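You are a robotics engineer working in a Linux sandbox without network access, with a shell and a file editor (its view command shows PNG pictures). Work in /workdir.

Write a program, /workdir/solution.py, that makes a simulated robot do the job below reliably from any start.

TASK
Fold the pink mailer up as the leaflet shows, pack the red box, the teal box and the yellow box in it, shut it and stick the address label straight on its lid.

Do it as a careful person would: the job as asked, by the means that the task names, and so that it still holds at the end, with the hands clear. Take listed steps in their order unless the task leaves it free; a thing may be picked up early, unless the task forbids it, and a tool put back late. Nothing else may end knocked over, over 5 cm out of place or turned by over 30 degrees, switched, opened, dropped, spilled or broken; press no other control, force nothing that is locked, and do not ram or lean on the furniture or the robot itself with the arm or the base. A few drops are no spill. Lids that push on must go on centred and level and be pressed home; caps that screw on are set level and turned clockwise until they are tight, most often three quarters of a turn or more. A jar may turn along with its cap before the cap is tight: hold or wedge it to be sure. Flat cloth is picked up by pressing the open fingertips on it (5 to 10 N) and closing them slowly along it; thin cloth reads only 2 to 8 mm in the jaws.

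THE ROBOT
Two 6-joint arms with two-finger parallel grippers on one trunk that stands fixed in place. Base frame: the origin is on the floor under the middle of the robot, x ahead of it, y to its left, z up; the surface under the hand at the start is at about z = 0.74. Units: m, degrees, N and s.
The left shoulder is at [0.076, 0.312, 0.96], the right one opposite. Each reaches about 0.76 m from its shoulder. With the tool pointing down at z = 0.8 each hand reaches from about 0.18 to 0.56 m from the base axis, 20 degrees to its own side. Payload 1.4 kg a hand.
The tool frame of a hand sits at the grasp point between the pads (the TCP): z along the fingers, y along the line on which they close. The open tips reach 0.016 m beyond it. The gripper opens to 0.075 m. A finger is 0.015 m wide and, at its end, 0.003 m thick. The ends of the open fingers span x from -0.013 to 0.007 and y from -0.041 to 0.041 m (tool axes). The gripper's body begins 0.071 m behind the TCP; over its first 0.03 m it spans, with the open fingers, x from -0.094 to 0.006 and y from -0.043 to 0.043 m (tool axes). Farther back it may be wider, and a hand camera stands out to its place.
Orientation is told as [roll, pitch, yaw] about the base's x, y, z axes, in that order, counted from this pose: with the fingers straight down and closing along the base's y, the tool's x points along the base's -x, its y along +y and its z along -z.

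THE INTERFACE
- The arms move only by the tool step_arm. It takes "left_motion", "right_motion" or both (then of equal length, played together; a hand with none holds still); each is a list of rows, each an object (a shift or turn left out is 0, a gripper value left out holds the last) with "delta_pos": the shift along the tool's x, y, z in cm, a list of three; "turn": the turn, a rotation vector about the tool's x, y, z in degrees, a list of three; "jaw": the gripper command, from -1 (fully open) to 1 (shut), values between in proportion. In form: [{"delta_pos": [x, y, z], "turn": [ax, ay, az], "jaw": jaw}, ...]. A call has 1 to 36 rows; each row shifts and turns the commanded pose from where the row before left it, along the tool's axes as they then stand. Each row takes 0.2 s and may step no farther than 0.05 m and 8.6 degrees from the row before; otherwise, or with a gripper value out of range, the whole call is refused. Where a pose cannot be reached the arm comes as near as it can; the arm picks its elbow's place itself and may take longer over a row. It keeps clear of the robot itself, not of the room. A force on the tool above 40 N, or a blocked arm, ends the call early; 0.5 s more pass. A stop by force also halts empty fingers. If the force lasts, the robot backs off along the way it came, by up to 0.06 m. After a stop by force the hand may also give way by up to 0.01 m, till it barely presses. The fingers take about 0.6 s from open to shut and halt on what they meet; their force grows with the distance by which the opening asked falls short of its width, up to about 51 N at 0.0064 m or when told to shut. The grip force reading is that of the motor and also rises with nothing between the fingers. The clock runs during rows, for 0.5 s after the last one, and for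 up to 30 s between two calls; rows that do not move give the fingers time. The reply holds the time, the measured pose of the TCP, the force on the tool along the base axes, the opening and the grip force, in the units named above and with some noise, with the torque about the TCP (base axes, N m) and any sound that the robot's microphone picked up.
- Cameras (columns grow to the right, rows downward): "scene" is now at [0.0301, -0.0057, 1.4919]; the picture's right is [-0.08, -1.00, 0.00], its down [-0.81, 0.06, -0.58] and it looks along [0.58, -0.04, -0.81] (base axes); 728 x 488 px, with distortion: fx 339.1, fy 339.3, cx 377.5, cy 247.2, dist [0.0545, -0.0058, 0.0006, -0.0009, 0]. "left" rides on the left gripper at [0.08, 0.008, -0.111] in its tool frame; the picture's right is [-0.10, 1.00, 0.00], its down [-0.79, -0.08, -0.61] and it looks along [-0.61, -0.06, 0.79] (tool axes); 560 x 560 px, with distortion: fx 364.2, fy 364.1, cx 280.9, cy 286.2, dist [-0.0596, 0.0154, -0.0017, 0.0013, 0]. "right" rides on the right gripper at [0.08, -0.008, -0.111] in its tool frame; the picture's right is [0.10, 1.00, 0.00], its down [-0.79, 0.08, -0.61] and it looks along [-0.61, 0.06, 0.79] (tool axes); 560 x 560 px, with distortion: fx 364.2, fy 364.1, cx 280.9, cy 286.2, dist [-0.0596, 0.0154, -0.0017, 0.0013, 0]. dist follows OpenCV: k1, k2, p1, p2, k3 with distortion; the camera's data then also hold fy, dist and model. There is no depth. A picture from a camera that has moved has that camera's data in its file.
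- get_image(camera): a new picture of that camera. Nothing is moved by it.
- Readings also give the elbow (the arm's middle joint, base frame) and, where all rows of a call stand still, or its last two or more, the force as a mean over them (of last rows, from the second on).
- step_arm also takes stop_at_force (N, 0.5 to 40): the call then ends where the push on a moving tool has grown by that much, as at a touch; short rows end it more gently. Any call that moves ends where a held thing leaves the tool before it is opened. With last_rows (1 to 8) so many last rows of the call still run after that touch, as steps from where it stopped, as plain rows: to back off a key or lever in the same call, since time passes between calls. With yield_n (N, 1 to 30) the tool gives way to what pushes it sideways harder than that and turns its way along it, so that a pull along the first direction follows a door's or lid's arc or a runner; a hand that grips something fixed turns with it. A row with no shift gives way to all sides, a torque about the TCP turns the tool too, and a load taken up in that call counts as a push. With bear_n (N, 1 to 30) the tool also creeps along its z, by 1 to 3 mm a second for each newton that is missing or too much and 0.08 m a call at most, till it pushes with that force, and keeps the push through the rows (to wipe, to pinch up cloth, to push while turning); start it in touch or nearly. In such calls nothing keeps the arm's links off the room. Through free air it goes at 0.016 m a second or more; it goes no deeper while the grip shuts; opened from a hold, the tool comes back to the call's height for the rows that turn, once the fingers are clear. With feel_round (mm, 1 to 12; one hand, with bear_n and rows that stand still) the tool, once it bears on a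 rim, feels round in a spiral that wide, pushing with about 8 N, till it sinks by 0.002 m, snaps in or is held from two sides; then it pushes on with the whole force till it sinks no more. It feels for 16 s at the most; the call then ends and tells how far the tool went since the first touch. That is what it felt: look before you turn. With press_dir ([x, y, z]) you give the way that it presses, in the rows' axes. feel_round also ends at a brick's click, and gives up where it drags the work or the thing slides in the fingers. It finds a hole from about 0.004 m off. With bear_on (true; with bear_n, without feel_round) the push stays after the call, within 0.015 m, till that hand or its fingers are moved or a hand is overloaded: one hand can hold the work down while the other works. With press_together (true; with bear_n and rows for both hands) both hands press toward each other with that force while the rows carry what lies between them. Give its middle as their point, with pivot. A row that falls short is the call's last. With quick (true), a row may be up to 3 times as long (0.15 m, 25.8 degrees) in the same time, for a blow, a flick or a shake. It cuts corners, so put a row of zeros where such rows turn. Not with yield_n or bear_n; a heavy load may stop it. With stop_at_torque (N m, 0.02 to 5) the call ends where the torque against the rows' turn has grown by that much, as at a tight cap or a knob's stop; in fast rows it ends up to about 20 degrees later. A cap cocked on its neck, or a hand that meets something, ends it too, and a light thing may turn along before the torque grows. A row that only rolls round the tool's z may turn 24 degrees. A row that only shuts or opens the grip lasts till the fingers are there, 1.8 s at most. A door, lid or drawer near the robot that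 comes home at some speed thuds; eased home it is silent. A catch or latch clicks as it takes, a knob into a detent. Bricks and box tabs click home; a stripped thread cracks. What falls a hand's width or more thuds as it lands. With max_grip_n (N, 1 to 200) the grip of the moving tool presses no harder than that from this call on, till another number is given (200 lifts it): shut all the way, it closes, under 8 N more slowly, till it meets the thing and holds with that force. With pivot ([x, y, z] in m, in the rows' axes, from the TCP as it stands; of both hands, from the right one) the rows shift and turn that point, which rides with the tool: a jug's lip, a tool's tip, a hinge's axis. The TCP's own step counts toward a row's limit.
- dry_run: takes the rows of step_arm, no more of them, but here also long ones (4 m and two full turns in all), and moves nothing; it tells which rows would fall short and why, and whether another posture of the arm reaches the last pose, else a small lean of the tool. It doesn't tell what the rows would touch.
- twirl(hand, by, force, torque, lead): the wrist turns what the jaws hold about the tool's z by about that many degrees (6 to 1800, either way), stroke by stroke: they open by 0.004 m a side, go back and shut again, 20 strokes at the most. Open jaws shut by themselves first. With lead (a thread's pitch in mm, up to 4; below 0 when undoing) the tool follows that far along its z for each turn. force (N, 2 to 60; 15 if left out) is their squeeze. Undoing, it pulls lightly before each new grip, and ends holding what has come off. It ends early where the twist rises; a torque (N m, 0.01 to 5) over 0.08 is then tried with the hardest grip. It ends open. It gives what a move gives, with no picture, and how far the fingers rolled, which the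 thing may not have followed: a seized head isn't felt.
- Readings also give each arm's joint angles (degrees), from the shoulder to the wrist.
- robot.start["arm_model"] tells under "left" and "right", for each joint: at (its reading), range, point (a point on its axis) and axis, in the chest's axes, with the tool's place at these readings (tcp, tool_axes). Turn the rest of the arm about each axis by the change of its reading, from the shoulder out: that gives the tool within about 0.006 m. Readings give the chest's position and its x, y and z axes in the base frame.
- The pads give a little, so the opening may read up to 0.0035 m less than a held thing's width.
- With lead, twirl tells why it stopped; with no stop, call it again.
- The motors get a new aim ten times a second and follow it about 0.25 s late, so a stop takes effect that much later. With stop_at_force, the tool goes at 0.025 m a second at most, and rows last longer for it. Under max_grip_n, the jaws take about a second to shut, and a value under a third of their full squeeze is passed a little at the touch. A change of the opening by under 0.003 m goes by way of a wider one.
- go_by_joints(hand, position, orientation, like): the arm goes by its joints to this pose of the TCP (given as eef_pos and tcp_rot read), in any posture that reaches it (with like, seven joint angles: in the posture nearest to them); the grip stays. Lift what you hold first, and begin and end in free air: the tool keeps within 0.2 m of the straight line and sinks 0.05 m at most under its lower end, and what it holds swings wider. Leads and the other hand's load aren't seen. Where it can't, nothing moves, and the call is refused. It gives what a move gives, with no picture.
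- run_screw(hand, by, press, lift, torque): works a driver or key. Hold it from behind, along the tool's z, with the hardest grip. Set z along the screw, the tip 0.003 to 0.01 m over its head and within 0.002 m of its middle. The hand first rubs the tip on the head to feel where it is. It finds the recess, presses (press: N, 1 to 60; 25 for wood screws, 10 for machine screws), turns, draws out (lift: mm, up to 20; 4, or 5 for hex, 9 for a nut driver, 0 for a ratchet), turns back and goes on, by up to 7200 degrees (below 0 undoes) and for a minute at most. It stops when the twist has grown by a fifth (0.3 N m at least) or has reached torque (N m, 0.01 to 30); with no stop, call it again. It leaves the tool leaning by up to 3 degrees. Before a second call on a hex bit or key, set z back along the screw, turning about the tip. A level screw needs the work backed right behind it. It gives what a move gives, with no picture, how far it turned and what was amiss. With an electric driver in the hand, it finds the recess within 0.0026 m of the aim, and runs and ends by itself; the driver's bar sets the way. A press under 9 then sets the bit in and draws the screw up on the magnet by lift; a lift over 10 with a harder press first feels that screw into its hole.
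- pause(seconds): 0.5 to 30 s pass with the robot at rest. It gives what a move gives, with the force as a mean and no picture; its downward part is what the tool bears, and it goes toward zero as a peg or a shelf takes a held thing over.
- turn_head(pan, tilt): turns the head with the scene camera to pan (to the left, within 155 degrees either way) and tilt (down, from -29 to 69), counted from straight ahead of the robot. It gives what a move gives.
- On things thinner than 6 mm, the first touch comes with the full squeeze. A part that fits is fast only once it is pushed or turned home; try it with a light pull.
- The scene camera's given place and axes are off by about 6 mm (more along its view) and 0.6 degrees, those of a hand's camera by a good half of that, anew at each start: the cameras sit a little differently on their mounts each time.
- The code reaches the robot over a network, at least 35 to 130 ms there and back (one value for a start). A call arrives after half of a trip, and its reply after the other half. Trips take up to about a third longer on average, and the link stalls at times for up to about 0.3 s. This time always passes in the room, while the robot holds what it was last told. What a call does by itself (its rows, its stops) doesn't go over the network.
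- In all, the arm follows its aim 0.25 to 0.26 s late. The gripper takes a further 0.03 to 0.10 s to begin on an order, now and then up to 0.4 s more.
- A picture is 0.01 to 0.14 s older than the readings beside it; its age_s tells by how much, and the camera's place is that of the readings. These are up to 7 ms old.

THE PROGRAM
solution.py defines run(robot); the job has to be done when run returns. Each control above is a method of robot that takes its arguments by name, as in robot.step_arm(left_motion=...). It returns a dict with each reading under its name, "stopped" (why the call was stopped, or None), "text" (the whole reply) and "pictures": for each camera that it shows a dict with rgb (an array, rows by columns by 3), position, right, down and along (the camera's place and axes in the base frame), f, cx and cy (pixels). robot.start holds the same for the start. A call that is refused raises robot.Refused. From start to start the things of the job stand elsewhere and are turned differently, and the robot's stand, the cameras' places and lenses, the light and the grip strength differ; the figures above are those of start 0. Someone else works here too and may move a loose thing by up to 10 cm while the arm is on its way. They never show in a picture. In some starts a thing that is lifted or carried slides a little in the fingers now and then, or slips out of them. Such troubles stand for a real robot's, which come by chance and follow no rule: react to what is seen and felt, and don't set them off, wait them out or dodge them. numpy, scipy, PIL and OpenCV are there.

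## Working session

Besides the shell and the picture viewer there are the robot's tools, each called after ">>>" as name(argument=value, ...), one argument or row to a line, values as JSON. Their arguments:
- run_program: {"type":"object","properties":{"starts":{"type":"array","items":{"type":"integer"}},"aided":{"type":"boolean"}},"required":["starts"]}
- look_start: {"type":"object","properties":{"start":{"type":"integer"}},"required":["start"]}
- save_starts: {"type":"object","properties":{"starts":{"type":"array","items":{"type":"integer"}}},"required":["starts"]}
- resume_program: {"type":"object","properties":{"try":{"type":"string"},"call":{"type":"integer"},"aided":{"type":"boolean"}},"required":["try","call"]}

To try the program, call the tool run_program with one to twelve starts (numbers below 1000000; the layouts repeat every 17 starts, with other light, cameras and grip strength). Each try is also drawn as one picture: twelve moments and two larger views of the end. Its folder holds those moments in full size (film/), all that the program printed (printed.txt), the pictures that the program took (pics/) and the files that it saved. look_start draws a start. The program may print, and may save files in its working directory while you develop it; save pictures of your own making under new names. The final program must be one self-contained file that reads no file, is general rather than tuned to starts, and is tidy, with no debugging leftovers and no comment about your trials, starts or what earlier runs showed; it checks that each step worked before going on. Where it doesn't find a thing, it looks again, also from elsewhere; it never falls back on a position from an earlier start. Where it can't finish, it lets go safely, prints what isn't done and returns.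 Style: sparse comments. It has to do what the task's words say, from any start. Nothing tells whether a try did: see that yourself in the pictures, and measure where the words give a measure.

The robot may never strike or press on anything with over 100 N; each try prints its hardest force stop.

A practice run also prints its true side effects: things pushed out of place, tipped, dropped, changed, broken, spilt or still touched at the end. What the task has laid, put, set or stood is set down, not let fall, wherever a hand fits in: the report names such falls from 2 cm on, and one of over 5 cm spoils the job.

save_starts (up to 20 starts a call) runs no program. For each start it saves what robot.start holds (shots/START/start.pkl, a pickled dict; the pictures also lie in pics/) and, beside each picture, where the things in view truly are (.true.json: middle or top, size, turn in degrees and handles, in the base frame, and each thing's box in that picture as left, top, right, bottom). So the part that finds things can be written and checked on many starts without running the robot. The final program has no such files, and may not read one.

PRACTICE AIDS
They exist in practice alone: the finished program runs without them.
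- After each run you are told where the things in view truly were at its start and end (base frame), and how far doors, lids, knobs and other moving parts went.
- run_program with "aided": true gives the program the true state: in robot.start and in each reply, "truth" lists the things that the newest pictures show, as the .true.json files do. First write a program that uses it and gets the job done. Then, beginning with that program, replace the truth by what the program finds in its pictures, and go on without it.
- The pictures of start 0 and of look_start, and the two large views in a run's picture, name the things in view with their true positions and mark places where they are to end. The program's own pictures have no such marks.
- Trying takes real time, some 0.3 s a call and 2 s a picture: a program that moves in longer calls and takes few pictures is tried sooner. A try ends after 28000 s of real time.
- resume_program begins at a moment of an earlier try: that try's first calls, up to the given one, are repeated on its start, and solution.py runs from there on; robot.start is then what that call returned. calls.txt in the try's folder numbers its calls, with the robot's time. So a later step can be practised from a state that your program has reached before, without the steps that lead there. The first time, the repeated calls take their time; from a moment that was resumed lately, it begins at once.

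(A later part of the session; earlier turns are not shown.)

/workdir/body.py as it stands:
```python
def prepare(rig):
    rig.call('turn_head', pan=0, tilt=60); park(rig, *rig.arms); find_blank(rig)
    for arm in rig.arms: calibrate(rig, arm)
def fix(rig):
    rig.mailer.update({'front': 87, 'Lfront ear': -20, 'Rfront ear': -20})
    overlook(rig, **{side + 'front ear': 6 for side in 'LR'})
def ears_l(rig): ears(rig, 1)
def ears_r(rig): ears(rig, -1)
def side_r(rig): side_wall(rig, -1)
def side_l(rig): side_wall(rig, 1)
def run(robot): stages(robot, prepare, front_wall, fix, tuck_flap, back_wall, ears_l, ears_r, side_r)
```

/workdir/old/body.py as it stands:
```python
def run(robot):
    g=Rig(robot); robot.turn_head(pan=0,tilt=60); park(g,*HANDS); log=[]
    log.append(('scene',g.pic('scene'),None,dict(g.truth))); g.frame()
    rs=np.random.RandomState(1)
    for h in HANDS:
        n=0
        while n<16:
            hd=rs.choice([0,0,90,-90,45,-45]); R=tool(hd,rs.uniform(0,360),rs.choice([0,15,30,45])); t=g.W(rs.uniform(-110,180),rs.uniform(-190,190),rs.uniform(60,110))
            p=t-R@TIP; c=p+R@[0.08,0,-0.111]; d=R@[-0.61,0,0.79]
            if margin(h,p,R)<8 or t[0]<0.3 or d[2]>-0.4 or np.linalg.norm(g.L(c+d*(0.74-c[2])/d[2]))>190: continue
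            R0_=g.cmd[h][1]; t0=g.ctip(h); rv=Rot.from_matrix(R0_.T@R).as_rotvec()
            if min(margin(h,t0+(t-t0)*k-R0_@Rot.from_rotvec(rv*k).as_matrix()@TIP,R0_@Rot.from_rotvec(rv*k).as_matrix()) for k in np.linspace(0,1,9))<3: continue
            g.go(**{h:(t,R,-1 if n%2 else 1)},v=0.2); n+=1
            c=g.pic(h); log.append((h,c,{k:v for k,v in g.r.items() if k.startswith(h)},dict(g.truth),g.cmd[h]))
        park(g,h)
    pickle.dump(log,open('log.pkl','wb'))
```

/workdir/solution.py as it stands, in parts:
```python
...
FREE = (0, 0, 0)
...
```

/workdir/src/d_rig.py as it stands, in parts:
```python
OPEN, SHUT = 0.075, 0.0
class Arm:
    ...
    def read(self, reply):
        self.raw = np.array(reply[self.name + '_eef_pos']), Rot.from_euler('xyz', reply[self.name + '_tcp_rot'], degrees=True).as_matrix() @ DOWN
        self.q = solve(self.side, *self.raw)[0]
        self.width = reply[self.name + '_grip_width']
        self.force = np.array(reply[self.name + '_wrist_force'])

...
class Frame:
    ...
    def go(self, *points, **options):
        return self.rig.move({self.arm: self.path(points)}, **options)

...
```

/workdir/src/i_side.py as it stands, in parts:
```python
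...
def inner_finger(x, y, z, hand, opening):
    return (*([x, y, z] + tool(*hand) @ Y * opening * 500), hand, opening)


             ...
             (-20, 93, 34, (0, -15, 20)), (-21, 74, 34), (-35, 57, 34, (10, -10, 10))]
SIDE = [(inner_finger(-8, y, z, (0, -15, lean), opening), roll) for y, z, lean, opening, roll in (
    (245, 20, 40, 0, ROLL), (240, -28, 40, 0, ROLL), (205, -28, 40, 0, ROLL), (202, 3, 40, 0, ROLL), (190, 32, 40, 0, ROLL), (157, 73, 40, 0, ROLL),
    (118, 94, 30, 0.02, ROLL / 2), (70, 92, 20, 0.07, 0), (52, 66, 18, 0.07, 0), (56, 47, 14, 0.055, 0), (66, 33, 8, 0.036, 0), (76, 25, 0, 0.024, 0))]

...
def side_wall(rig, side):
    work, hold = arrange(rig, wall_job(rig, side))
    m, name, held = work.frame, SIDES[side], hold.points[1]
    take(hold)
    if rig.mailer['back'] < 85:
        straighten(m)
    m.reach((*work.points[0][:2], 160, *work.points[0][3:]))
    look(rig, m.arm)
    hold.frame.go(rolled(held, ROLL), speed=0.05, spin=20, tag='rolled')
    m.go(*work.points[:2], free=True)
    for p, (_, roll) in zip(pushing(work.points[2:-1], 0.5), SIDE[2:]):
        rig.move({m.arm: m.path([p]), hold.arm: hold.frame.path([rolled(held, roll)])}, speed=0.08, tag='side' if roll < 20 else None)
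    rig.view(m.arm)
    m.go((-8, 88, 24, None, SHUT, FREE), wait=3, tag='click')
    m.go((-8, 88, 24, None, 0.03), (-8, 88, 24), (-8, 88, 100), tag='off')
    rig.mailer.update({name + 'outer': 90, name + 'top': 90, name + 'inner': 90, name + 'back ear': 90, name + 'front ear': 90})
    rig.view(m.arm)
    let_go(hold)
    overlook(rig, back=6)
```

```bash
cd /workdir && python3 - <<'E'
s=open('src/i_side.py').read()
s=s.replace("inner_finger(-8, y, z, (0, -15, lean), opening)","inner_finger(-16, y, z, (0, -18, lean), opening)")
s=s.replace("(66, 33, 8, 0.036, 0), (76, 25, 0, 0.024, 0))]","(63, 30, 6, 0.036, 0), (71, 8, 0, 0.026, 0))]")
s=s.replace("""    m.go((-8, 88, 24, None, SHUT, FREE), wait=3, tag='click')
    m.go((-8, 88, 24, None, 0.03), (-8, 88, 24), (-8, 88, 100), tag='off')
""","""    m.go((-16, 84, 8, None, None, (0, 0, -3)), wait=1, tag='down')
    m.go((-16, 88, 9, None, SHUT, FREE), wait=3, tag='click')
    m.go((-16, 88, 9, None, 0.03), (-16, 88, 9), (-16, 88, 9), (-30, 88, 90), tag='off')
""")
s=s.replace("tag='side' if roll < 20 else None","tag='side' if p[2] < 50 else None")
open('src/i_side.py','w').write(s)
E
sed -i 's/ears_r, side_r)/ears_r, side_r, side_l)/' body.py; grep -E "insist|gone|== back" runs/061*/printed.txt; ./mk 061
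```

```text
gone     l c [-145 55 110] d [2 -2 -1] w 0 F [0 2 0] | M412,65,-89 BW133 FW86 LID-9 RFE-23
insist   r c [9 -40 12] d [-1 1 8] w 0 F [2 -3 12] | M413,66,-89 BW147 FW85 LID-8 RBE-8 RFE-23
insist   r c [9 -40 12] d [-1 1 7] w 0 F [2 -2 9] | M413,66,-89 BW149 FW85 LID-8 RBE-14 RFE-23
insist   r c [9 -40 12] d [-2 1 5] w 0 F [1 0 13] | M413,66,-89 BW150 FW85 LID-8 RBE-19 RFE-23
insist   r c [9 -40 12] d [-2 2 4] w 0 F [2 -2 15] | M413,66,-89 BW152 FW85 LID-8 RBE-24 RFE-23
insist   r c [9 -40 12] d [-3 1 3] w 0 F [3 -1 17] | M413,66,-89 BW154 FW85 LID-8 RBE-29 RFE-23
insist   r c [9 -40 12] d [-3 1 2] w 0 F [1 -2 18] | M413,66,-89 BW156 FW85 LID-10 RBE-34 RFE-23
insist   r c [9 -40 12] d [-4 2 0] w 0 F [0 0 18] | M413,66,-89 BW158 FW85 LID-12 RBE-41 RFE-23
== back_wall: call 140 t 219.3 view 36 M410,65,-89 FW85 LID-8 RFE-23
061_start11 {'prepare': 45, 'fix': 82, 'tuck_flap': 99, 'back_wall': 138, 'ears_l': 162, 'ears_r': 178}
04:03:13
```

>>> resume_program(
  try="061_start11",
  call=178,
  aided=true,
)

```text
start 11: the program ran to its end; ended at 387 s after 57 calls; force stops 0; side effects: none; picture: runs/062_start11/film.png
truly, at the start (base frame, m): pink mailer middle [0.423, 0.003, 0.741], turned -123.0 degrees; red box middle [0.363, 0.278, 0.759], turned 95.0 degrees; pink mailer inside top [0.426, 0.001, 0.742], turned -123.0 degrees; teal box middle [0.447, 0.285, 0.76], turned 95.0 degrees; yellow box middle [0.532, 0.292, 0.759], turned 95.0 degrees; address label middle [0.436, -0.399, 0.815], turned -88.0 degrees; pink mailer right front ear middle [0.289, -0.045, 0.741], turned to -0.0 degrees (shut 90.0, open 0.0); pink mailer right wall top middle [0.337, -0.127, 0.741], turned to 0.0 degrees (shut 90.0, open 0.0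); pink mailer right outer wall middle [0.356, -0.099, 0.741], turned to -0.0 degrees (shut 90.0, open 0.0); pink mailer right inner wall middle [0.319, -0.154, 0.741], turned to 0.0 degrees (shut 90.0, open 0.0); pink mailer front wall middle [0.351, 0.051, 0.741], turned to 0.0 degrees (shut 90.0, open 0.0); pink mailer right back ear middle [0.432, -0.139, 0.741], turned to 0.0 degrees (shut 90.0, open 0.0); pink mailer back wall middle [0.496, -0.045, 0.741], turned to -0.0 degrees (shut 90.0, open 0.0); pink mailer left front ear middle [0.414, 0.144, 0.741], turned to -0.0 degrees (shut 90.0, open 0.0); pink mailer right lid wing middle [0.51, -0.181, 0.741], turned to 0.0 degrees (shut 90.0, open 0.0); pink mailer left outer wall middle [0.49, 0.105, 0.741], turned to -0.0 degrees (shut 90.0, open 0.0)
truly, at the end (base frame, m): pink mailer middle [0.406, -0.037, 0.741], turned -88.0 degrees; red box middle [0.363, 0.278, 0.759], turned 95.0 degrees; pink mailer inside top [0.41, -0.036, 0.742], turned -88.0 degrees; teal box middle [0.447, 0.285, 0.76], turned 95.0 degrees; yellow box middle [0.532, 0.292, 0.759], turned 95.0 degrees; address label middle [0.436, -0.399, 0.815], turned -88.0 degrees; purple gift board middle [0.447, 0.285, 0.745], turned 95.0 degrees; label feeder middle [0.479, -0.398, 0.777], turned -88.0 degrees; pink mailer left wall top middle [0.403, 0.052, 0.804], turned to 74.3 degrees (shut 90.0, open 0.0); pink mailer left lid wing middle [0.475, 0.072, 0.858], turned to -0.9 degrees (shut 90.0, open 0.0); pink mailer left front ear middle [0.37, 0.051, 0.772], turned to 89.5 degrees (shut 90.0, open 0.0); pink mailer left outer wall middle [0.403, 0.054, 0.772], turned to 89.5 degrees (shut 90.0, open 0.0); pink mailer left inner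 wall middle [0.404, 0.048, 0.774], turned to 101.5 degrees (shut 90.0, open 0.0); pink mailer front wall middle [0.348, -0.039, 0.772], turned to 85.4 degrees (shut 90.0, open 0.0); pink mailer right inner wall middle [0.41, -0.136, 0.803], turned to 57.7 degrees (shut 90.0, open 0.0); yellow polishing cloth middle [0.59, 0.477, 0.757], its own corners [[0.492, 0.499, 0.741], [0.532, 0.48, 0.742], [0.667, 0.432, 0.741], [0.653, 0.562, 0.741]], 27% lying open
truly, parts that move: pink mailer right front ear turns from 90 (shut) to 0 (open) degrees: -0 at the start, -22.8 to 158.9 on the way, 83.7 at the end; pink mailer right wall top turns from 90 (shut) to 0 (open) degrees: 0 at the start, 0 to 102.3 on the way, 54.2 at the end; pink mailer right outer wall turns from 90 (shut) to 0 (open) degrees: -0 at the start, -0 to 90.4 on the way, 87.2 at the end; pink mailer right inner wall turns from 90 (shut) to 0 (open) degrees: 0 at the start, -0.1 to 107.9 on the way, 57.7 at the end; pink mailer front wall turns from 90 (shut) to 0 (open) degrees: 0 at the start, 0 to 90.7 on the way, 85.4 at the end; pink mailer right back ear turns from 90 (shut) to 0 (open) degrees: 0 at the start, -41.3 to 164.5 on the way, 89.2 at the end; pink mailer back wall turns from 90 (shut) to 0 (open) degrees: -0 at the start, -0.2 to 157.5 on the way, 85.7 at the end; pink mailer left front ear turns from 90 (shut) to 0 (open) degrees: -0 at the start, -22.8 to 157.5 on the way, 89.5 at the end
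 LBE85 LFE80 RBE84 RFE81
upright  r c [27 -89 32] d [1 -1 3] w 2.5 F [-2 2 6] | M407,-40,1 BW88 FW89 LBE85 LFE80 RBE83 RFE81
off      r c [-18 -100 85] d [3 1 3] w 39.4 F [1 1 -1] | M407,-40,1 FW89 LBE85 LFE80 RBE83 RFE81
   look 46 [4 3.2 -1.1] B89 LID-9 F-2 201 0.91
rolled   l c [-58 68 42] d [1 -1 2] w 1.4 F [2 -1 -1] | M407,-32,1/20 BW88 FW89 LBE85 LFE80 LOW20 RFE81
side     r c [-15 -83 40] d [2 1 5] w 54.7 F [-1 -1 2] | M408,-32,2 FW90 LBE85 LFE80 LOW7 RBE90 RFE90 RIW14 ROW90 RWT100
side     r c [-16 -81 28] d [6 4 7] w 36 F [-2 -1 2] | M408,-33,2 FW90 LBE85 LFE80 LOW7 RBE90 RFE90 RIW37 ROW90 RWT102
side     r c [-16 -84 8] d [6 6 8] w 26.3 F [-1 0 2] | M408,-34,1 BW86 FW90 LBE85 LFE80 LOW7 RBE90 RFE90 RIW60 ROW90 RWT102
down     r c [-16 -84 8] d [4 5 5] w 26.3 F [0 1 2] | M408,-34,1 BW86 FW90 LBE85 LFE80 LOW7 RBE90 RFE90 RIW61 ROW90 RWT102
click    r c [-16 -88 9] d [6 2 5] w 5.6 F [2 2 1] | M409,-36,1 BW86 FW88 LBE85 LFE80 LOW7 RBE90 RFE90 RIW108 ROW90 RWT72
off      r c [-30 -88 90] d [3 -2 3] w 29.5 F [1 -1 -2] | M408,-36,1 FW89 LBE85 LFE80 LOW7 RBE90 RFE90 RIW104 ROW90 RWT73
   look 49 [1.9 4.6 -0.1] B87 LID-9 F-1 385 0.97
== side_r: call 211 t 352.6 view 49 M408,-36,1 FW89 LBE85 LFE80 LOW7
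   ways (np.int64(0), np.int64(4)) 12
   look 50 [-2.5 0.6 1] B87 LID-9 F-1 105 0.64
take     r c [-58 -55 32] d [-1 -1 0] w 1.3 F [-1 1 0] | M403,-33,2/1 BW86 FW89 LFE80 LID-8 RBE90 RFE90 RIW104 ROW90 RWT73
   look 51 [-2.5 -0.7 -0.5] B86 LID-10 F-1 99 0.73
rolled   r c [-58 -68 42] d [-1 0 0] w 1.3 F [2 0 0] | M402,-40,2/20 BW86 FW89 RBE90 RFE90 RIW103 ROW90 RWT74
side     l c [-15 83 40] d [3 -1 1] w 55.1 F [-1 1 3] | M403,-38,1/1 FW90 LBE90 LFE90 LIW17 LOW90 LWT100 RFE90 RIW103 ROW90 RWT74
side     l c [-16 81 28] d [6 -5 3] w 36.4 F [0 1 1] | M403,-37,2/1 FW90 LBE90 LFE90 LIW37 LOW90 LWT102 RFE90 RIW103 ROW90 RWT74
side     l c [-16 84 8] d [4 -5 1] w 25.7 F [-1 0 1] | M402,-37,2/1 FW90 LBE90 LFE90 LIW60 LOW90 LWT102 RFE89 RIW78 ROW87 RWT65
down     l c [-16 84 8] d [4 -5 -1] w 25.7 F [-1 0 0] | M402,-37,2/1 FW90 LBE90 LFE90 LIW61 LOW90 LWT102 RFE89 RIW78 ROW87 RWT65
click    l c [-16 88 9] d [6 0 -3] w 5.4 F [2 -1 -1] | M404,-37,2/1 FW89 LBE90 LFE90 LIW107 LOW90 LWT73 RFE89 RIW76 ROW87 RWT65
off      l c [-30 88 90] d [3 1 -1] w 30.4 F [0 0 -1] | M404,-36,2/1 FW89 LFE90 LIW102 LOW90 LWT74 RBE89 RFE89 RIW75 ROW87 RWT66
   look 54 [2.7 2.2 0] B87 LID-10 F-1 434 0.75
== side_l: call 237 t 387.0 view 54 M406,-37,2 FW85 LBE90 LFE90 LIW102 LOW90 LWT74 RWT54
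```

```bash
cd /workdir && ls && wc -l src/*.py body.py dbg.py && cat mk && cat body.py dbg.py
```

```text
body.py
body_main.py
col.py
crop.py
dbg.py
dry.py
fake.py
geo.py
kin.py
lib0.py
lib1.py
lib2.py
mail.py
mk
old
pics
plan.py
runs
sheet.py
shots
show.py
solution.py
src
start0
state.pkl
t.py
tmp
tv.py
vis.py
  136 src/a_kin.py
   82 src/b_model.py
  174 src/c_vis.py
  169 src/d_rig.py
   72 src/e_cal.py
  185 src/f_plan.py
  128 src/g_move.py
  140 src/h_fold.py
  109 src/i_side.py
   11 body.py
   60 dbg.py
 1266 total
#!/bin/sh
cd /workdir; cat src/*.py dbg.py body.py > solution.py
if [ -n "$1" ]; then python3 - "$1" <<'P'
import glob,pickle,sys
d=glob.glob(f'runs/{sys.argv[1]}*/state.pkl')[0]; raw=open(d,'rb').read(); open('solution.py','a').write(f'STATE={raw!r}\n')
calls=[l.split() for l in open(d.replace('state.pkl','calls.txt'))]
print(d.split('/')[1], {pickle.loads(v)[0]: max([int(c[0]) for c in calls if float(c[1])<t+0.05 and c[3]!='get_image'] or [0]) for t,v in pickle.loads(raw).items()})
P
fi; python3 -m pyflakes solution.py 2>/dev/null | head; python3 -c "import ast;ast.parse(open('solution.py').read())"; date +%T
def prepare(rig):
    rig.call('turn_head', pan=0, tilt=60); park(rig, *rig.arms); find_blank(rig)
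    for arm in rig.arms: calibrate(rig, arm)
def fix(rig):
    rig.mailer.update({'front': 87, 'Lfront ear': -20, 'Rfront ear': -20})
    overlook(rig, **{side + 'front ear': 6 for side in 'LR'})
def ears_l(rig): ears(rig, 1)
def ears_r(rig): ears(rig, -1)
def side_r(rig): side_wall(rig, -1)
def side_l(rig): side_wall(rig, 1)
def run(robot): stages(robot, prepare, front_wall, fix, tuck_flap, back_wall, ears_l, ears_r, side_r, side_l)


import pickle, sys
np.set_printoptions(precision=1, suppress=True, linewidth=250)
TRUTH = {}
SAVED = {}
def fmt(x):
    if isinstance(x, (float, np.floating)): return f'{x:.2f}'.rstrip('0').rstrip('.')
    if isinstance(x, np.ndarray): return '[' + ' '.join(f'{v:.1f}'.replace('-0.0', '0').replace('.0', '') for v in x.ravel()) + ']'
    return str(x)
def note(*a): print(*map(fmt, a))
def short(n): return 'LID' if n == 'lid' else ''.join(w[0] for w in (n[0] + ' ' + n[1:] if n[0] in 'LR' else n).split()).upper()
def angles(): return ' '.join(f"{short(n)}{t['now']:.0f}{'' if t['fresh'] else '?'}" for n, t in sorted(TRUTH.items()) if 'now' in t and abs(t['now']) > 1.5 and t['fresh'])
def mtruth():
    m = TRUTH.get('pink mailer')
    return '' if m is None else f"M{m['centre'][0]*1000:.0f},{m['centre'][1]*1000:.0f},{wrap(m['yaw']+90):.0f}" + (f"/{m['tilt']:.0f}" if m['tilt'] > 0.5 else '')
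_call, _move = Rig.call, Rig.move
def call(self, name, **args):
    r = _call(self, name, **args); self.calls = getattr(self, 'calls', 0) + 1; self.clock = r.get('clock', getattr(self, 'clock', 0))
    for t in TRUTH.values(): t['fresh'] = False
    for t in r.get('truth', []): TRUTH[t['name'].replace('pink mailer ', '')] = dict(t, fresh=True)
    known = ('clock', 'left_', 'right_', 'chest', 'head pan', 'left joints allow', 'right joints allow', 'stops so far')
    x = [l[:170] for l in r.get('text', '').split('\n') if not l.startswith(known)]
    if name == 'step_arm' and x: print('   >>', x)
    return r
def move(self, paths, speed=0.15, spin=30, tag=None, **k):
    for arm, path in paths.items():
        arm.point = k.get('point', TIP)
        m = min(arm.room(p + R @ (TIP - arm.point), R) for p, R, *_ in arm.steps(path, speed, spin))
        if m < 1: print('!! room', arm.name, round(m), tag)
    ok = _move(self, paths, speed, spin, **k)
    if tag:
        f = Frame(self, None); A = f.pose()[1]
        note(f'{tag:8s}', *[x for arm in list(paths)[:1] for x in (arm.name[0], 'c', f.local(arm.aim()[0]).round(), 'd', ((arm.pose()[0] - arm.aim()[0]) @ A * 1000).round(), 'w', round(arm.width * 1000, 1), 'F', (arm.force @ A).round())], '|', mtruth(), angles())
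    return ok
_view = Rig.view
def view(self, arm=None):
    v = _view(self, arm); self.nview = getattr(self, 'nview', 0) + 1
    d = {k: x for k, x in v.__dict__.items() if k not in ('rgb', 'log', 'red', 'hidden')}
    d.update(rgb=cv2.imencode('.png', v.rgb)[1], hidden=cv2.imencode('.png', v.hidden)[1], state=dict(self.mailer), truth=dict(TRUTH), cam=arm.name if arm else 'scene', hands=[(a.pose(), a.width) for a in self.arms])
    pickle.dump(d, open(f'v{self.nview:03d}.pkl', 'wb')); return v
Rig.call, Rig.move, Rig.view = call, move, view
def mark(rig, name):
    SAVED[rig.clock] = pickle.dumps((name, {k: v.__dict__ if k == 'table' else v for k, v in rig.__dict__.items() if k not in ('robot', 'arms', 'left', 'right')}, [a.__dict__ for a in rig.arms]))
    pickle.dump(SAVED, open('state.pkl', 'wb')); print(f'== {name}: call {rig.calls} t {rig.clock} view {rig.nview}', mtruth(), angles())
def restore(rig):
    if 'STATE' not in globals(): return None
    st = pickle.loads(STATE); k = min(st, key=lambda t: abs(t - rig.robot.start['clock']))
    if rig.robot.start['clock'] < 0.5: return None
    assert abs(k - rig.robot.start['clock']) < 0.7, (list(st), rig.robot.start['clock'])
    name, d, arms = pickle.loads(st[k]); rig.__dict__.update(d); rig.table = Table.__new__(Table); rig.table.__dict__.update(d['table']); SAVED.update({t: v for t, v in st.items() if t <= k})
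    for a, x in zip(rig.arms, arms): a.lost = False; a.__dict__.update(x)
    rig.mailer['front'] = rig.mailer.get('front') and 87; print('resumed after', name); return name
def stages(robot, *steps):
    rig = Rig(robot); done = restore(rig); names = [f.__name__ for f in steps]
    for f in steps[names.index(done) + 1 if done else 0:]:
        try: f(rig)
        except Trouble as e:
            print('TROUBLE', e); rig.view(); return
        mark(rig, f.__name__)
```

```bash
cd /workdir && cat src/a_kin.py src/b_model.py src/d_rig.py
```

```text
from itertools import product, zip_longest

import cv2
import numpy as np
from scipy.optimize import least_squares
from scipy.spatial import cKDTree
from scipy.spatial.transform import Rotation as Rot

TABLE = 0.74
X, Y, Z = np.eye(3)
DOWN = np.diag([-1.0, 1.0, -1.0])
TIP = np.array([0.0, 0.0, 0.016])
WRIST = np.array([0.044, 0.0, 0.1662])
UPPER, FORE, KNEE, LINK = 0.264, np.hypot(0.245, 0.06), np.arctan2(0.06, 0.245), 0.0741
LOW = np.array([-148, -88, 2, -88, 2, -118.0])
HIGH = np.array([173, 118, 175, 88, 178, 118.0])
STIFF = np.array([80, 80, 80, 10, 10, 10.0])
LAG = np.array([0.23, 0.85, 0.6, 0.52, 0.53, 0.47])
# errors of an arm: joint zeros, shift, sag, tilt of its foot, shift and turn of its camera
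ARM_ERROR = np.array([2.5] * 6 + [0.02] * 3 + [0.6] * 3 + [0.6] * 2 + [0.004] * 3 + [0.4] * 3)


class Trouble(Exception):
    pass


class Stop(Trouble):
    pass


def turn(axis, deg=1.0):
    return cv2.Rodrigues(np.array(axis, float) * np.radians(deg))[0]


def turn_of(R):
    return Rot.from_matrix(R).as_rotvec(degrees=True)


def unit(deg):
    a = np.radians(deg)
    return np.stack([np.cos(a), np.sin(a), 0 * a], -1)


def bearing(v):
    return np.degrees(np.arctan2(v[..., 1], v[..., 0]))


def dot(a, b):
    return (a * b).sum(-1)


def wrap(deg):
    return (deg + 180) % 360 - 180


def norm(v):
    return np.linalg.norm(v, axis=-1)


def tool(heading, lean_x=0.0, lean_y=0.0, nod=0.0):
    """Fingers down, heel towards `heading`; the wrist leans towards x and y, and by `nod` to the camera's side."""
    return turn([-lean_y, lean_x, 0]) @ turn(Z, heading) @ DOWN @ turn(Y, -nod)


def shoulder(side):
    return np.array([0.06, 0.3 * side, 0.96])


def chain(side, q):
    """Pose of the TCP and the places of the joints (side: 1 left, -1 right)."""
    a, b, c, d, e, f = np.radians(q)
    u = unit(-side * q[0])
    n = np.array([-u[1], u[0], 0.0])
    fore = b + c - np.pi / 2
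    pitch = fore + d
    joints = [shoulder(side) + 0.02 * u]
    for length, slope in ((UPPER, b - np.pi / 2), (FORE, fore - KNEE), (LINK, pitch)):
        joints.append(joints[-1] + length * (np.cos(slope) * u - np.sin(slope) * Z))
    back = -np.sin(pitch) * u - np.cos(pitch) * Z
    z = np.sin(e) * (np.cos(pitch) * u - np.sin(pitch) * Z) - side * np.cos(e) * n
    x = np.cos(f) * back - side * np.sin(f) * np.cross(z, back)
    R = np.array([x, np.cross(z, x), z]).T
    return joints[3] + R @ WRIST, R, np.array(joints)


def solve(side, p, R):
    """Joint angles for poses of the TCP, and the mm by which the arm could stretch farther."""
    w = p - R @ WRIST - shoulder(side)
    a = bearing(w)
    u = unit(a)
    x, z = R[..., 0], R[..., 2]
    swing = np.arcsin(np.clip(dot(z, unit(a + 90)), -1, 1))
    pitch = np.arctan2(-z[..., 2], dot(z, u))
    r, h = dot(w, u) - 0.02 - LINK * np.cos(pitch), w[..., 2] + LINK * np.sin(pitch)
    d = np.hypot(r, h)
    b = np.pi / 2 - np.arctan2(h, r) - np.arccos(np.clip((UPPER ** 2 + d * d - FORE ** 2) / (2 * UPPER * d), -1, 1))
    fore = KNEE - np.arctan2(h - UPPER * np.cos(b), r - UPPER * np.sin(b))
    back = -np.sin(pitch)[..., None] * u - np.cos(pitch)[..., None] * Z
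    roll = np.arctan2(dot(x, np.cross(z, back)), dot(x, back))
    q = np.stack([np.radians(-side * a), b, np.pi / 2 + fore - b, pitch - fore, np.pi / 2 + side * swing, -side * roll], -1)
    return np.degrees(q), (UPPER + FORE - 0.012 - d) * 1000


def sag(side, q, error):
    joints = chain(side, q)[2]
    return error[:6] + np.r_[0, error[9:12] * ((joints[3] - joints[:3]) @ unit(-side * q[0])) / 0.3, 0, 0]


def true_pose(side, q, error):
    p, R, _ = chain(side, q + sag(side, q, error))
    tilt = turn([*error[12:14], 0])
    return shoulder(side) + tilt @ (p - shoulder(side)) + error[6:9], tilt @ R


def true_joints(side, p, R, error):
    tilt = turn([*error[12:14], 0]).T
    q = solve(side, shoulder(side) + tilt @ (p - error[6:9] - shoulder(side)), tilt @ R)[0]
    return q - sag(side, q, error)


def corners(xs, ys, zs):
    return np.array([[x, y, z] for x in xs for y in ys for z in zs], float)


def rod(a, b, r):
    return np.vstack([p + r * np.vstack([np.eye(3), -np.eye(3), corners(*[(-0.58, 0.58)] * 3)]) for p in (a, b)])


def hand_parts(width):
    """Convex pieces in the tool frame: finger ends, finger roots, body, then motor and camera."""
    profile = [(0.0, 0.007, 0.0025), (0.026, 0.028, 0.006), (0.045, 0.052, 0.014), (0.064, 0.094, 0.022), (0.087, 0.094, 0.022)]
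    parts = [np.vstack([corners((-x, 0.007), (s * width / 2, s * (width / 2 + t)), (0.016 - h,)) for h, x, t in piece])
             for piece in (profile[:2], profile[1:3], profile[2:]) for s in (1, -1)]
    return parts + [corners((-0.094, 0.006), (-0.043, 0.043), (-0.071, -0.101)),
                    rod([-0.044, 0, -0.11], [-0.044, 0, -0.17], 0.032),
                    rod([0.087, 0, -0.12], [0.087, 0, -0.122], 0.02), rod([0.08, 0, -0.125], [-0.02, 0, -0.125], 0.007)]


def rect(u0, u1, v0, v1):
    return [(u0, v0), (u1, v0), (u1, v1), (u0, v1)]


def mirrored(half):
    return half + [(u, -v) for u, v in half[::-1]]


def blank():
    """name: parent, a point of the crease, its direction, outline; mm, u towards the lid, v to the left."""
    panels = {
        'base': (None, (0, 0), (0, 1), rect(-56, 56, -90.7, 90.7)),
        'front': ('base', (-56, 0), (0, 1), mirrored([(-56, 88.5), (-117.5, 88.5), (-117.5, 10), (-110, 7), (-107, 1)])),
        'back': ('base', (56, 0), (0, -1), rect(56, 118, -88.5, 88.5)),
        'lid': ('back', (118, 0), (0, -1), rect(118, 227.3, -82.7, 82.7)),
        'flap': ('lid', (227.3, 0), (0, -1), mirrored([(227.3, 78), (265, 78), (274, 75.5), (281, 69), (283.5, 60)]))}
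    ear = [(57.5, 88.5), (115.5, 88.5), (115.5, 108), (111, 120), (100, 138.6), (57.5, 138.6)]
    wing = [(120, 82.7), (222, 82.7), (203, 136), (165, 136), (149, 126), (136, 113.5), (124.5, 99)]
    for n, s in (('L', 1), ('R', -1)):
        for name, parent, v, shape in (
                ('front ear', 'front', 88.5, [(-u, v) for u, v in ear]), ('back ear', 'back', 88.5, ear),
                ('outer', 'base', 90.7, rect(-57, 57, 90.7, 152.3)), ('top', n + 'outer', 152.3, rect(-54, 54, 152.3, 157)),
                ('inner', n + 'top', 157, [(-53.6, 157), (53.6, 157), (50.8, 217), (-50.8, 217)]), ('wing', 'lid', 82.7, wing)):
            panels[n + name] = (parent, (0, s * v), (s, 0), [(u, s * w) for u, w in shape])
    return panels


PANELS = blank()
NAMES = list(PANELS)
HOME = {'x': 0, 'y': 0, 'a': 0}
SIDES = {1: 'L', -1: 'R'}


def rim_samples():
    out = []
    for i, (_, _, _, shape) in enumerate(PANELS.values()):
        shape = np.array(shape, float)
        for a, b in zip(shape, np.roll(shape, -1, 0)):
            n = int(norm(b - a) / 5)
            out += [[i, *(a + (b - a) * (k + 0.5) / n), 0, *((b - a) / norm(b - a)), 0] for k in range(n)]
    out = np.array(out)
    return out[:, 0].astype(int), out[:, 1:4] / 1000, out[:, 4:]


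RIM_PANEL, RIM, RIM_DIR = rim_samples()


def frames(state):
    """Pose of each panel; state holds x, y, a (the way to the lid) and the angles of the creases."""
    out = {'base': (turn(Z, state['a']), np.array([state['x'], state['y'], TABLE + 0.0008]))}
    for name in NAMES[1:]:
        parent, at, axis, _ = PANELS[name]
        R, t = out[parent]
        if state.get(name):
            Q, at = turn([*axis, 0], state[name]), np.array([*at, 0]) / 1000
            R, t = R @ Q, t + R @ (at - Q @ at)
        out[name] = (R, t)
    return out


def outlines(state):
    return [np.array(PANELS[name][3]) / 1000 @ R[:, :2].T + t for name, (R, t) in frames(state).items()]


def spot(state, name, u, v):
    """Where a point of a panel is, in mm from the middle of the base."""
    R, t = frames({**state, **HOME})[name]
    return R @ [u, v, 0] + (t - TABLE * Z) * 1000


def rim(state):
    R, t = (np.array(x)[RIM_PANEL] for x in zip(*frames(state).values()))
    return np.einsum('nij,nj->ni', R, RIM) + t, np.einsum('nij,nj->ni', R, RIM_DIR)


def surface(state):
    """Points all over the panels."""
    k = np.linspace(0, 1, 6)[:, None, None]
    P = rim(state)[0]
    return np.vstack([(P[RIM_PANEL == i][::2] * k + P[RIM_PANEL == i].mean(0) * (1 - k)).reshape(-1, 3) for i in range(len(NAMES))])


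OPEN, SHUT = 0.075, 0.0


class Arm:
    """Turns true poses of a point of the hand into rows, allowing for the arm's errors and its joints' friction."""

    def __init__(self, name, reply):
        self.name, self.side = name, 1 if name == 'left' else -1
        self.error, self.lag, self.bias, self.point = np.zeros(20), LAG.copy(), np.zeros(6), TIP
        self.read(reply)
        self.opening = self.width
        self.sync()

    def read(self, reply):
        self.raw = np.array(reply[self.name + '_eef_pos']), Rot.from_euler('xyz', reply[self.name + '_tcp_rot'], degrees=True).as_matrix() @ DOWN
        self.q = solve(self.side, *self.raw)[0]
        self.width = reply[self.name + '_grip_width']
        self.force = np.array(reply[self.name + '_wrist_force'])

    def sync(self):
        """After a stop the commanded pose is not known, and is inferred from where the arm rests."""
        self.want, self.lead, self.push, self.lost = self.q, np.zeros(6), np.zeros(3), True
        self.sent = chain(self.side, self.q - self.bias)[:2]

    def learn(self):
        if self.lost:
            self.sent = chain(self.side, self.q + self.lead * self.lag - self.bias)[:2]
        else:
            self.bias = np.clip(self.bias + self.q - self.want, -3, 3)
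        self.want, self.lost = self.q, False

    def pose(self, q=None):
        p, R = true_pose(self.side, self.q if q is None else q, self.error)
        return p + R @ self.point, R

    def aim(self):
        return self.pose(self.want)

    def room(self, tip, R):
        """Degrees (or mm of stretch) by which the arm stays within its range at these poses of its tip."""
        q, stretch = solve(self.side, tip - R @ TIP - self.error[6:9], R)
        q = q - self.error[:6]
        return np.minimum(np.minimum(q - LOW, HIGH - q).min(-1), stretch + 5)

    def steps(self, path, speed, spin):
        """path: (place, axes, opening, push in N), None for what stays; gives the same for each row."""
        last, out = (*self.aim(), self.opening, self.push), []
        for point in path:
            p0, R0, w0, f0 = last
            p, R, w, f = last = [old if new is None else new for old, new in zip_longest(last, point)]
            by = turn_of(R0.T @ R)
            n = int(max(1, np.ceil(max(norm(p - p0) / speed, norm(by) / spin, norm((f - f0) * [4, 4, 1]) / 50) / 0.2 - 1e-3)))
            out += [(p0 + (p - p0) * k, R0 @ turn(by, k), w0 + (w - w0) * k, f0 + (f - f0) * k) for k in np.arange(1, n + 1) / n]
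        return out

    def give(self, q, push):
        if not push.any():
            return 0
        lever = np.array([self.pose(q + d)[0] for d in 0.1 * np.eye(6)]) - self.pose(q)[0]
        return np.degrees(lever / np.radians(0.1) @ push / STIFF)

    def row(self, p, R, opening, push):
        q = np.clip(true_joints(self.side, p - R @ self.point, R, self.error), LOW + 1, HIGH - 1)
        self.lead = np.clip(self.lead + (q - self.want) / 0.1, -1, 1)
        self.want, self.opening, self.push = q, opening, push
        p, R, _ = chain(self.side, np.clip(q + self.give(q, push) + self.lead * self.lag - self.bias, LOW + 0.5, HIGH - 0.5))
        p0, R0 = self.sent
        shift, by = R0.T @ (p - p0), turn_of(R0.T @ R)
        k = 1 / max(1, norm(shift) / 0.0495, norm(by) / 8.5)
        self.sent = p0 + R0 @ shift * k, R0 @ turn(by, k)
        return {'delta_pos': (shift * k * 100).tolist(), 'turn': (by * k).tolist(), 'jaw': float(np.clip(1 - 2 * opening / OPEN, -1, 1))}

    def parts(self):
        p, R = true_pose(self.side, self.q, self.error)
        j = chain(self.side, self.q)[2]
        return [P @ R.T + p for P in hand_parts(self.width)] + [rod(j[2], j[3], 0.045), rod(j[1] + 0.05 * Z, j[2], 0.042), rod(j[0], j[1], 0.055)]

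    def camera(self, q, mount, error):
        p, R = true_pose(self.side, q, error)
        return p + R @ (mount[0] + error[14:17]), R @ turn(error[17:]) @ mount[1]


class Rig:
    def __init__(self, robot):
        self.robot = robot
        self.left, self.right = self.arms = Arm('left', robot.start), Arm('right', robot.start)
        self.scene_error = np.zeros(6)
        self.mailer = {'x': 0.4, 'y': -0.1, 'a': 0.0}
        self.table = Table(0.19, [])

    def call(self, name, **args):
        reply = getattr(self.robot, name)(**args)
        for arm in self.arms if name != 'get_image' else ():
            arm.read(reply)
        return reply

    def other(self, arm):
        return self.left if arm is self.right else self.right

    def move(self, paths, speed=0.15, spin=30, wait=0, free=False, point=TIP, **options):
        """paths: arm -> path. With free, the hands end touching nothing, and what they miss their aim by is learnt."""
        for arm in paths:
            arm.point = point
        steps = {arm: arm.steps(path, speed, spin) for arm, path in paths.items()}
        count = max(map(len, steps.values())) + wait
        for first in range(0, count, 36):
            rows = {arm.name + '_motion': [arm.row(*s[min(k, len(s) - 1)]) for k in range(first, min(first + 36, count))] for arm, s in steps.items()}
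            reply = self.call('step_arm', **rows, **options)
            text = reply['text']
            cut = [arm for arm in self.arms if arm in steps and reply['stopped'] or f'({arm.name} hand)' in text and reply['stopped']
                   or f'{arm.name} hand out of reach' in text]
            for arm in cut:
                arm.sync()
            if cut:
                raise Stop(reply['stopped'] or 'a pose was out of reach')
        for arm in steps if free else ():
            arm.learn()

    def view(self, arm=None):
        name = arm.name if arm else 'scene'
        view = View(self.call('get_image', camera=name)['pictures'][name])
        if arm:
            p, R = arm.raw
            view.mount = R.T @ (view.p - p), R.T @ view.R
            view.p, view.R = arm.camera(arm.q, view.mount, arm.error)
            view.pivot = arm.pose()[0] - view.p
            view.hide(arm.parts()[:7] + self.other(arm).parts())
        else:
            view.p, view.R = view.moved(self.scene_error)
            view.hide(self.left.parts() + self.right.parts())
        return view


class Frame:
    """One hand at a point of the mailer. Places are in mm; x is turned by `way`, y is mirrored if `flip` is -1."""

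    def __init__(self, rig, arm, u=0, v=0, way=0, flip=1):
        self.rig, self.arm, self.flip = rig, arm, flip
        self.at, self.way = np.array([u, v, 0]) / 1000, turn(Z, way)
        self.mirror = np.array([1, flip, 1])

    def pose(self, m=None):
        m = m or self.rig.mailer
        Q = turn(Z, m['a'])
        return np.array([m['x'], m['y'], TABLE]) + Q @ self.at, Q @ self.way

    def path(self, points, m=None):
        """points: (x, y, z[, hand, as for tool()[, opening[, push]]]), None for what stays."""
        origin, axes = self.pose(m)
        out = []
        for x, y, z, hand, opening, push in ((*p, None, None, None)[:6] for p in points):
            R = hand and axes @ tool(self.flip * hand[0], hand[1], self.flip * hand[2], *hand[3:])
            out.append((origin + axes @ (self.mirror * [x, y, z]) / 1000, R, opening, push and axes @ (self.mirror * push)))
        return out

    def local(self, p):
        origin, axes = self.pose()
        return (p - origin) @ axes * self.mirror * 1000

    def tip(self):
        return self.local(self.arm.pose()[0])

    def go(self, *points, **options):
        return self.rig.move({self.arm: self.path(points)}, **options)

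    def reach(self, point):
        travel(self.rig, {self.arm: self.path([point])[0]})
```

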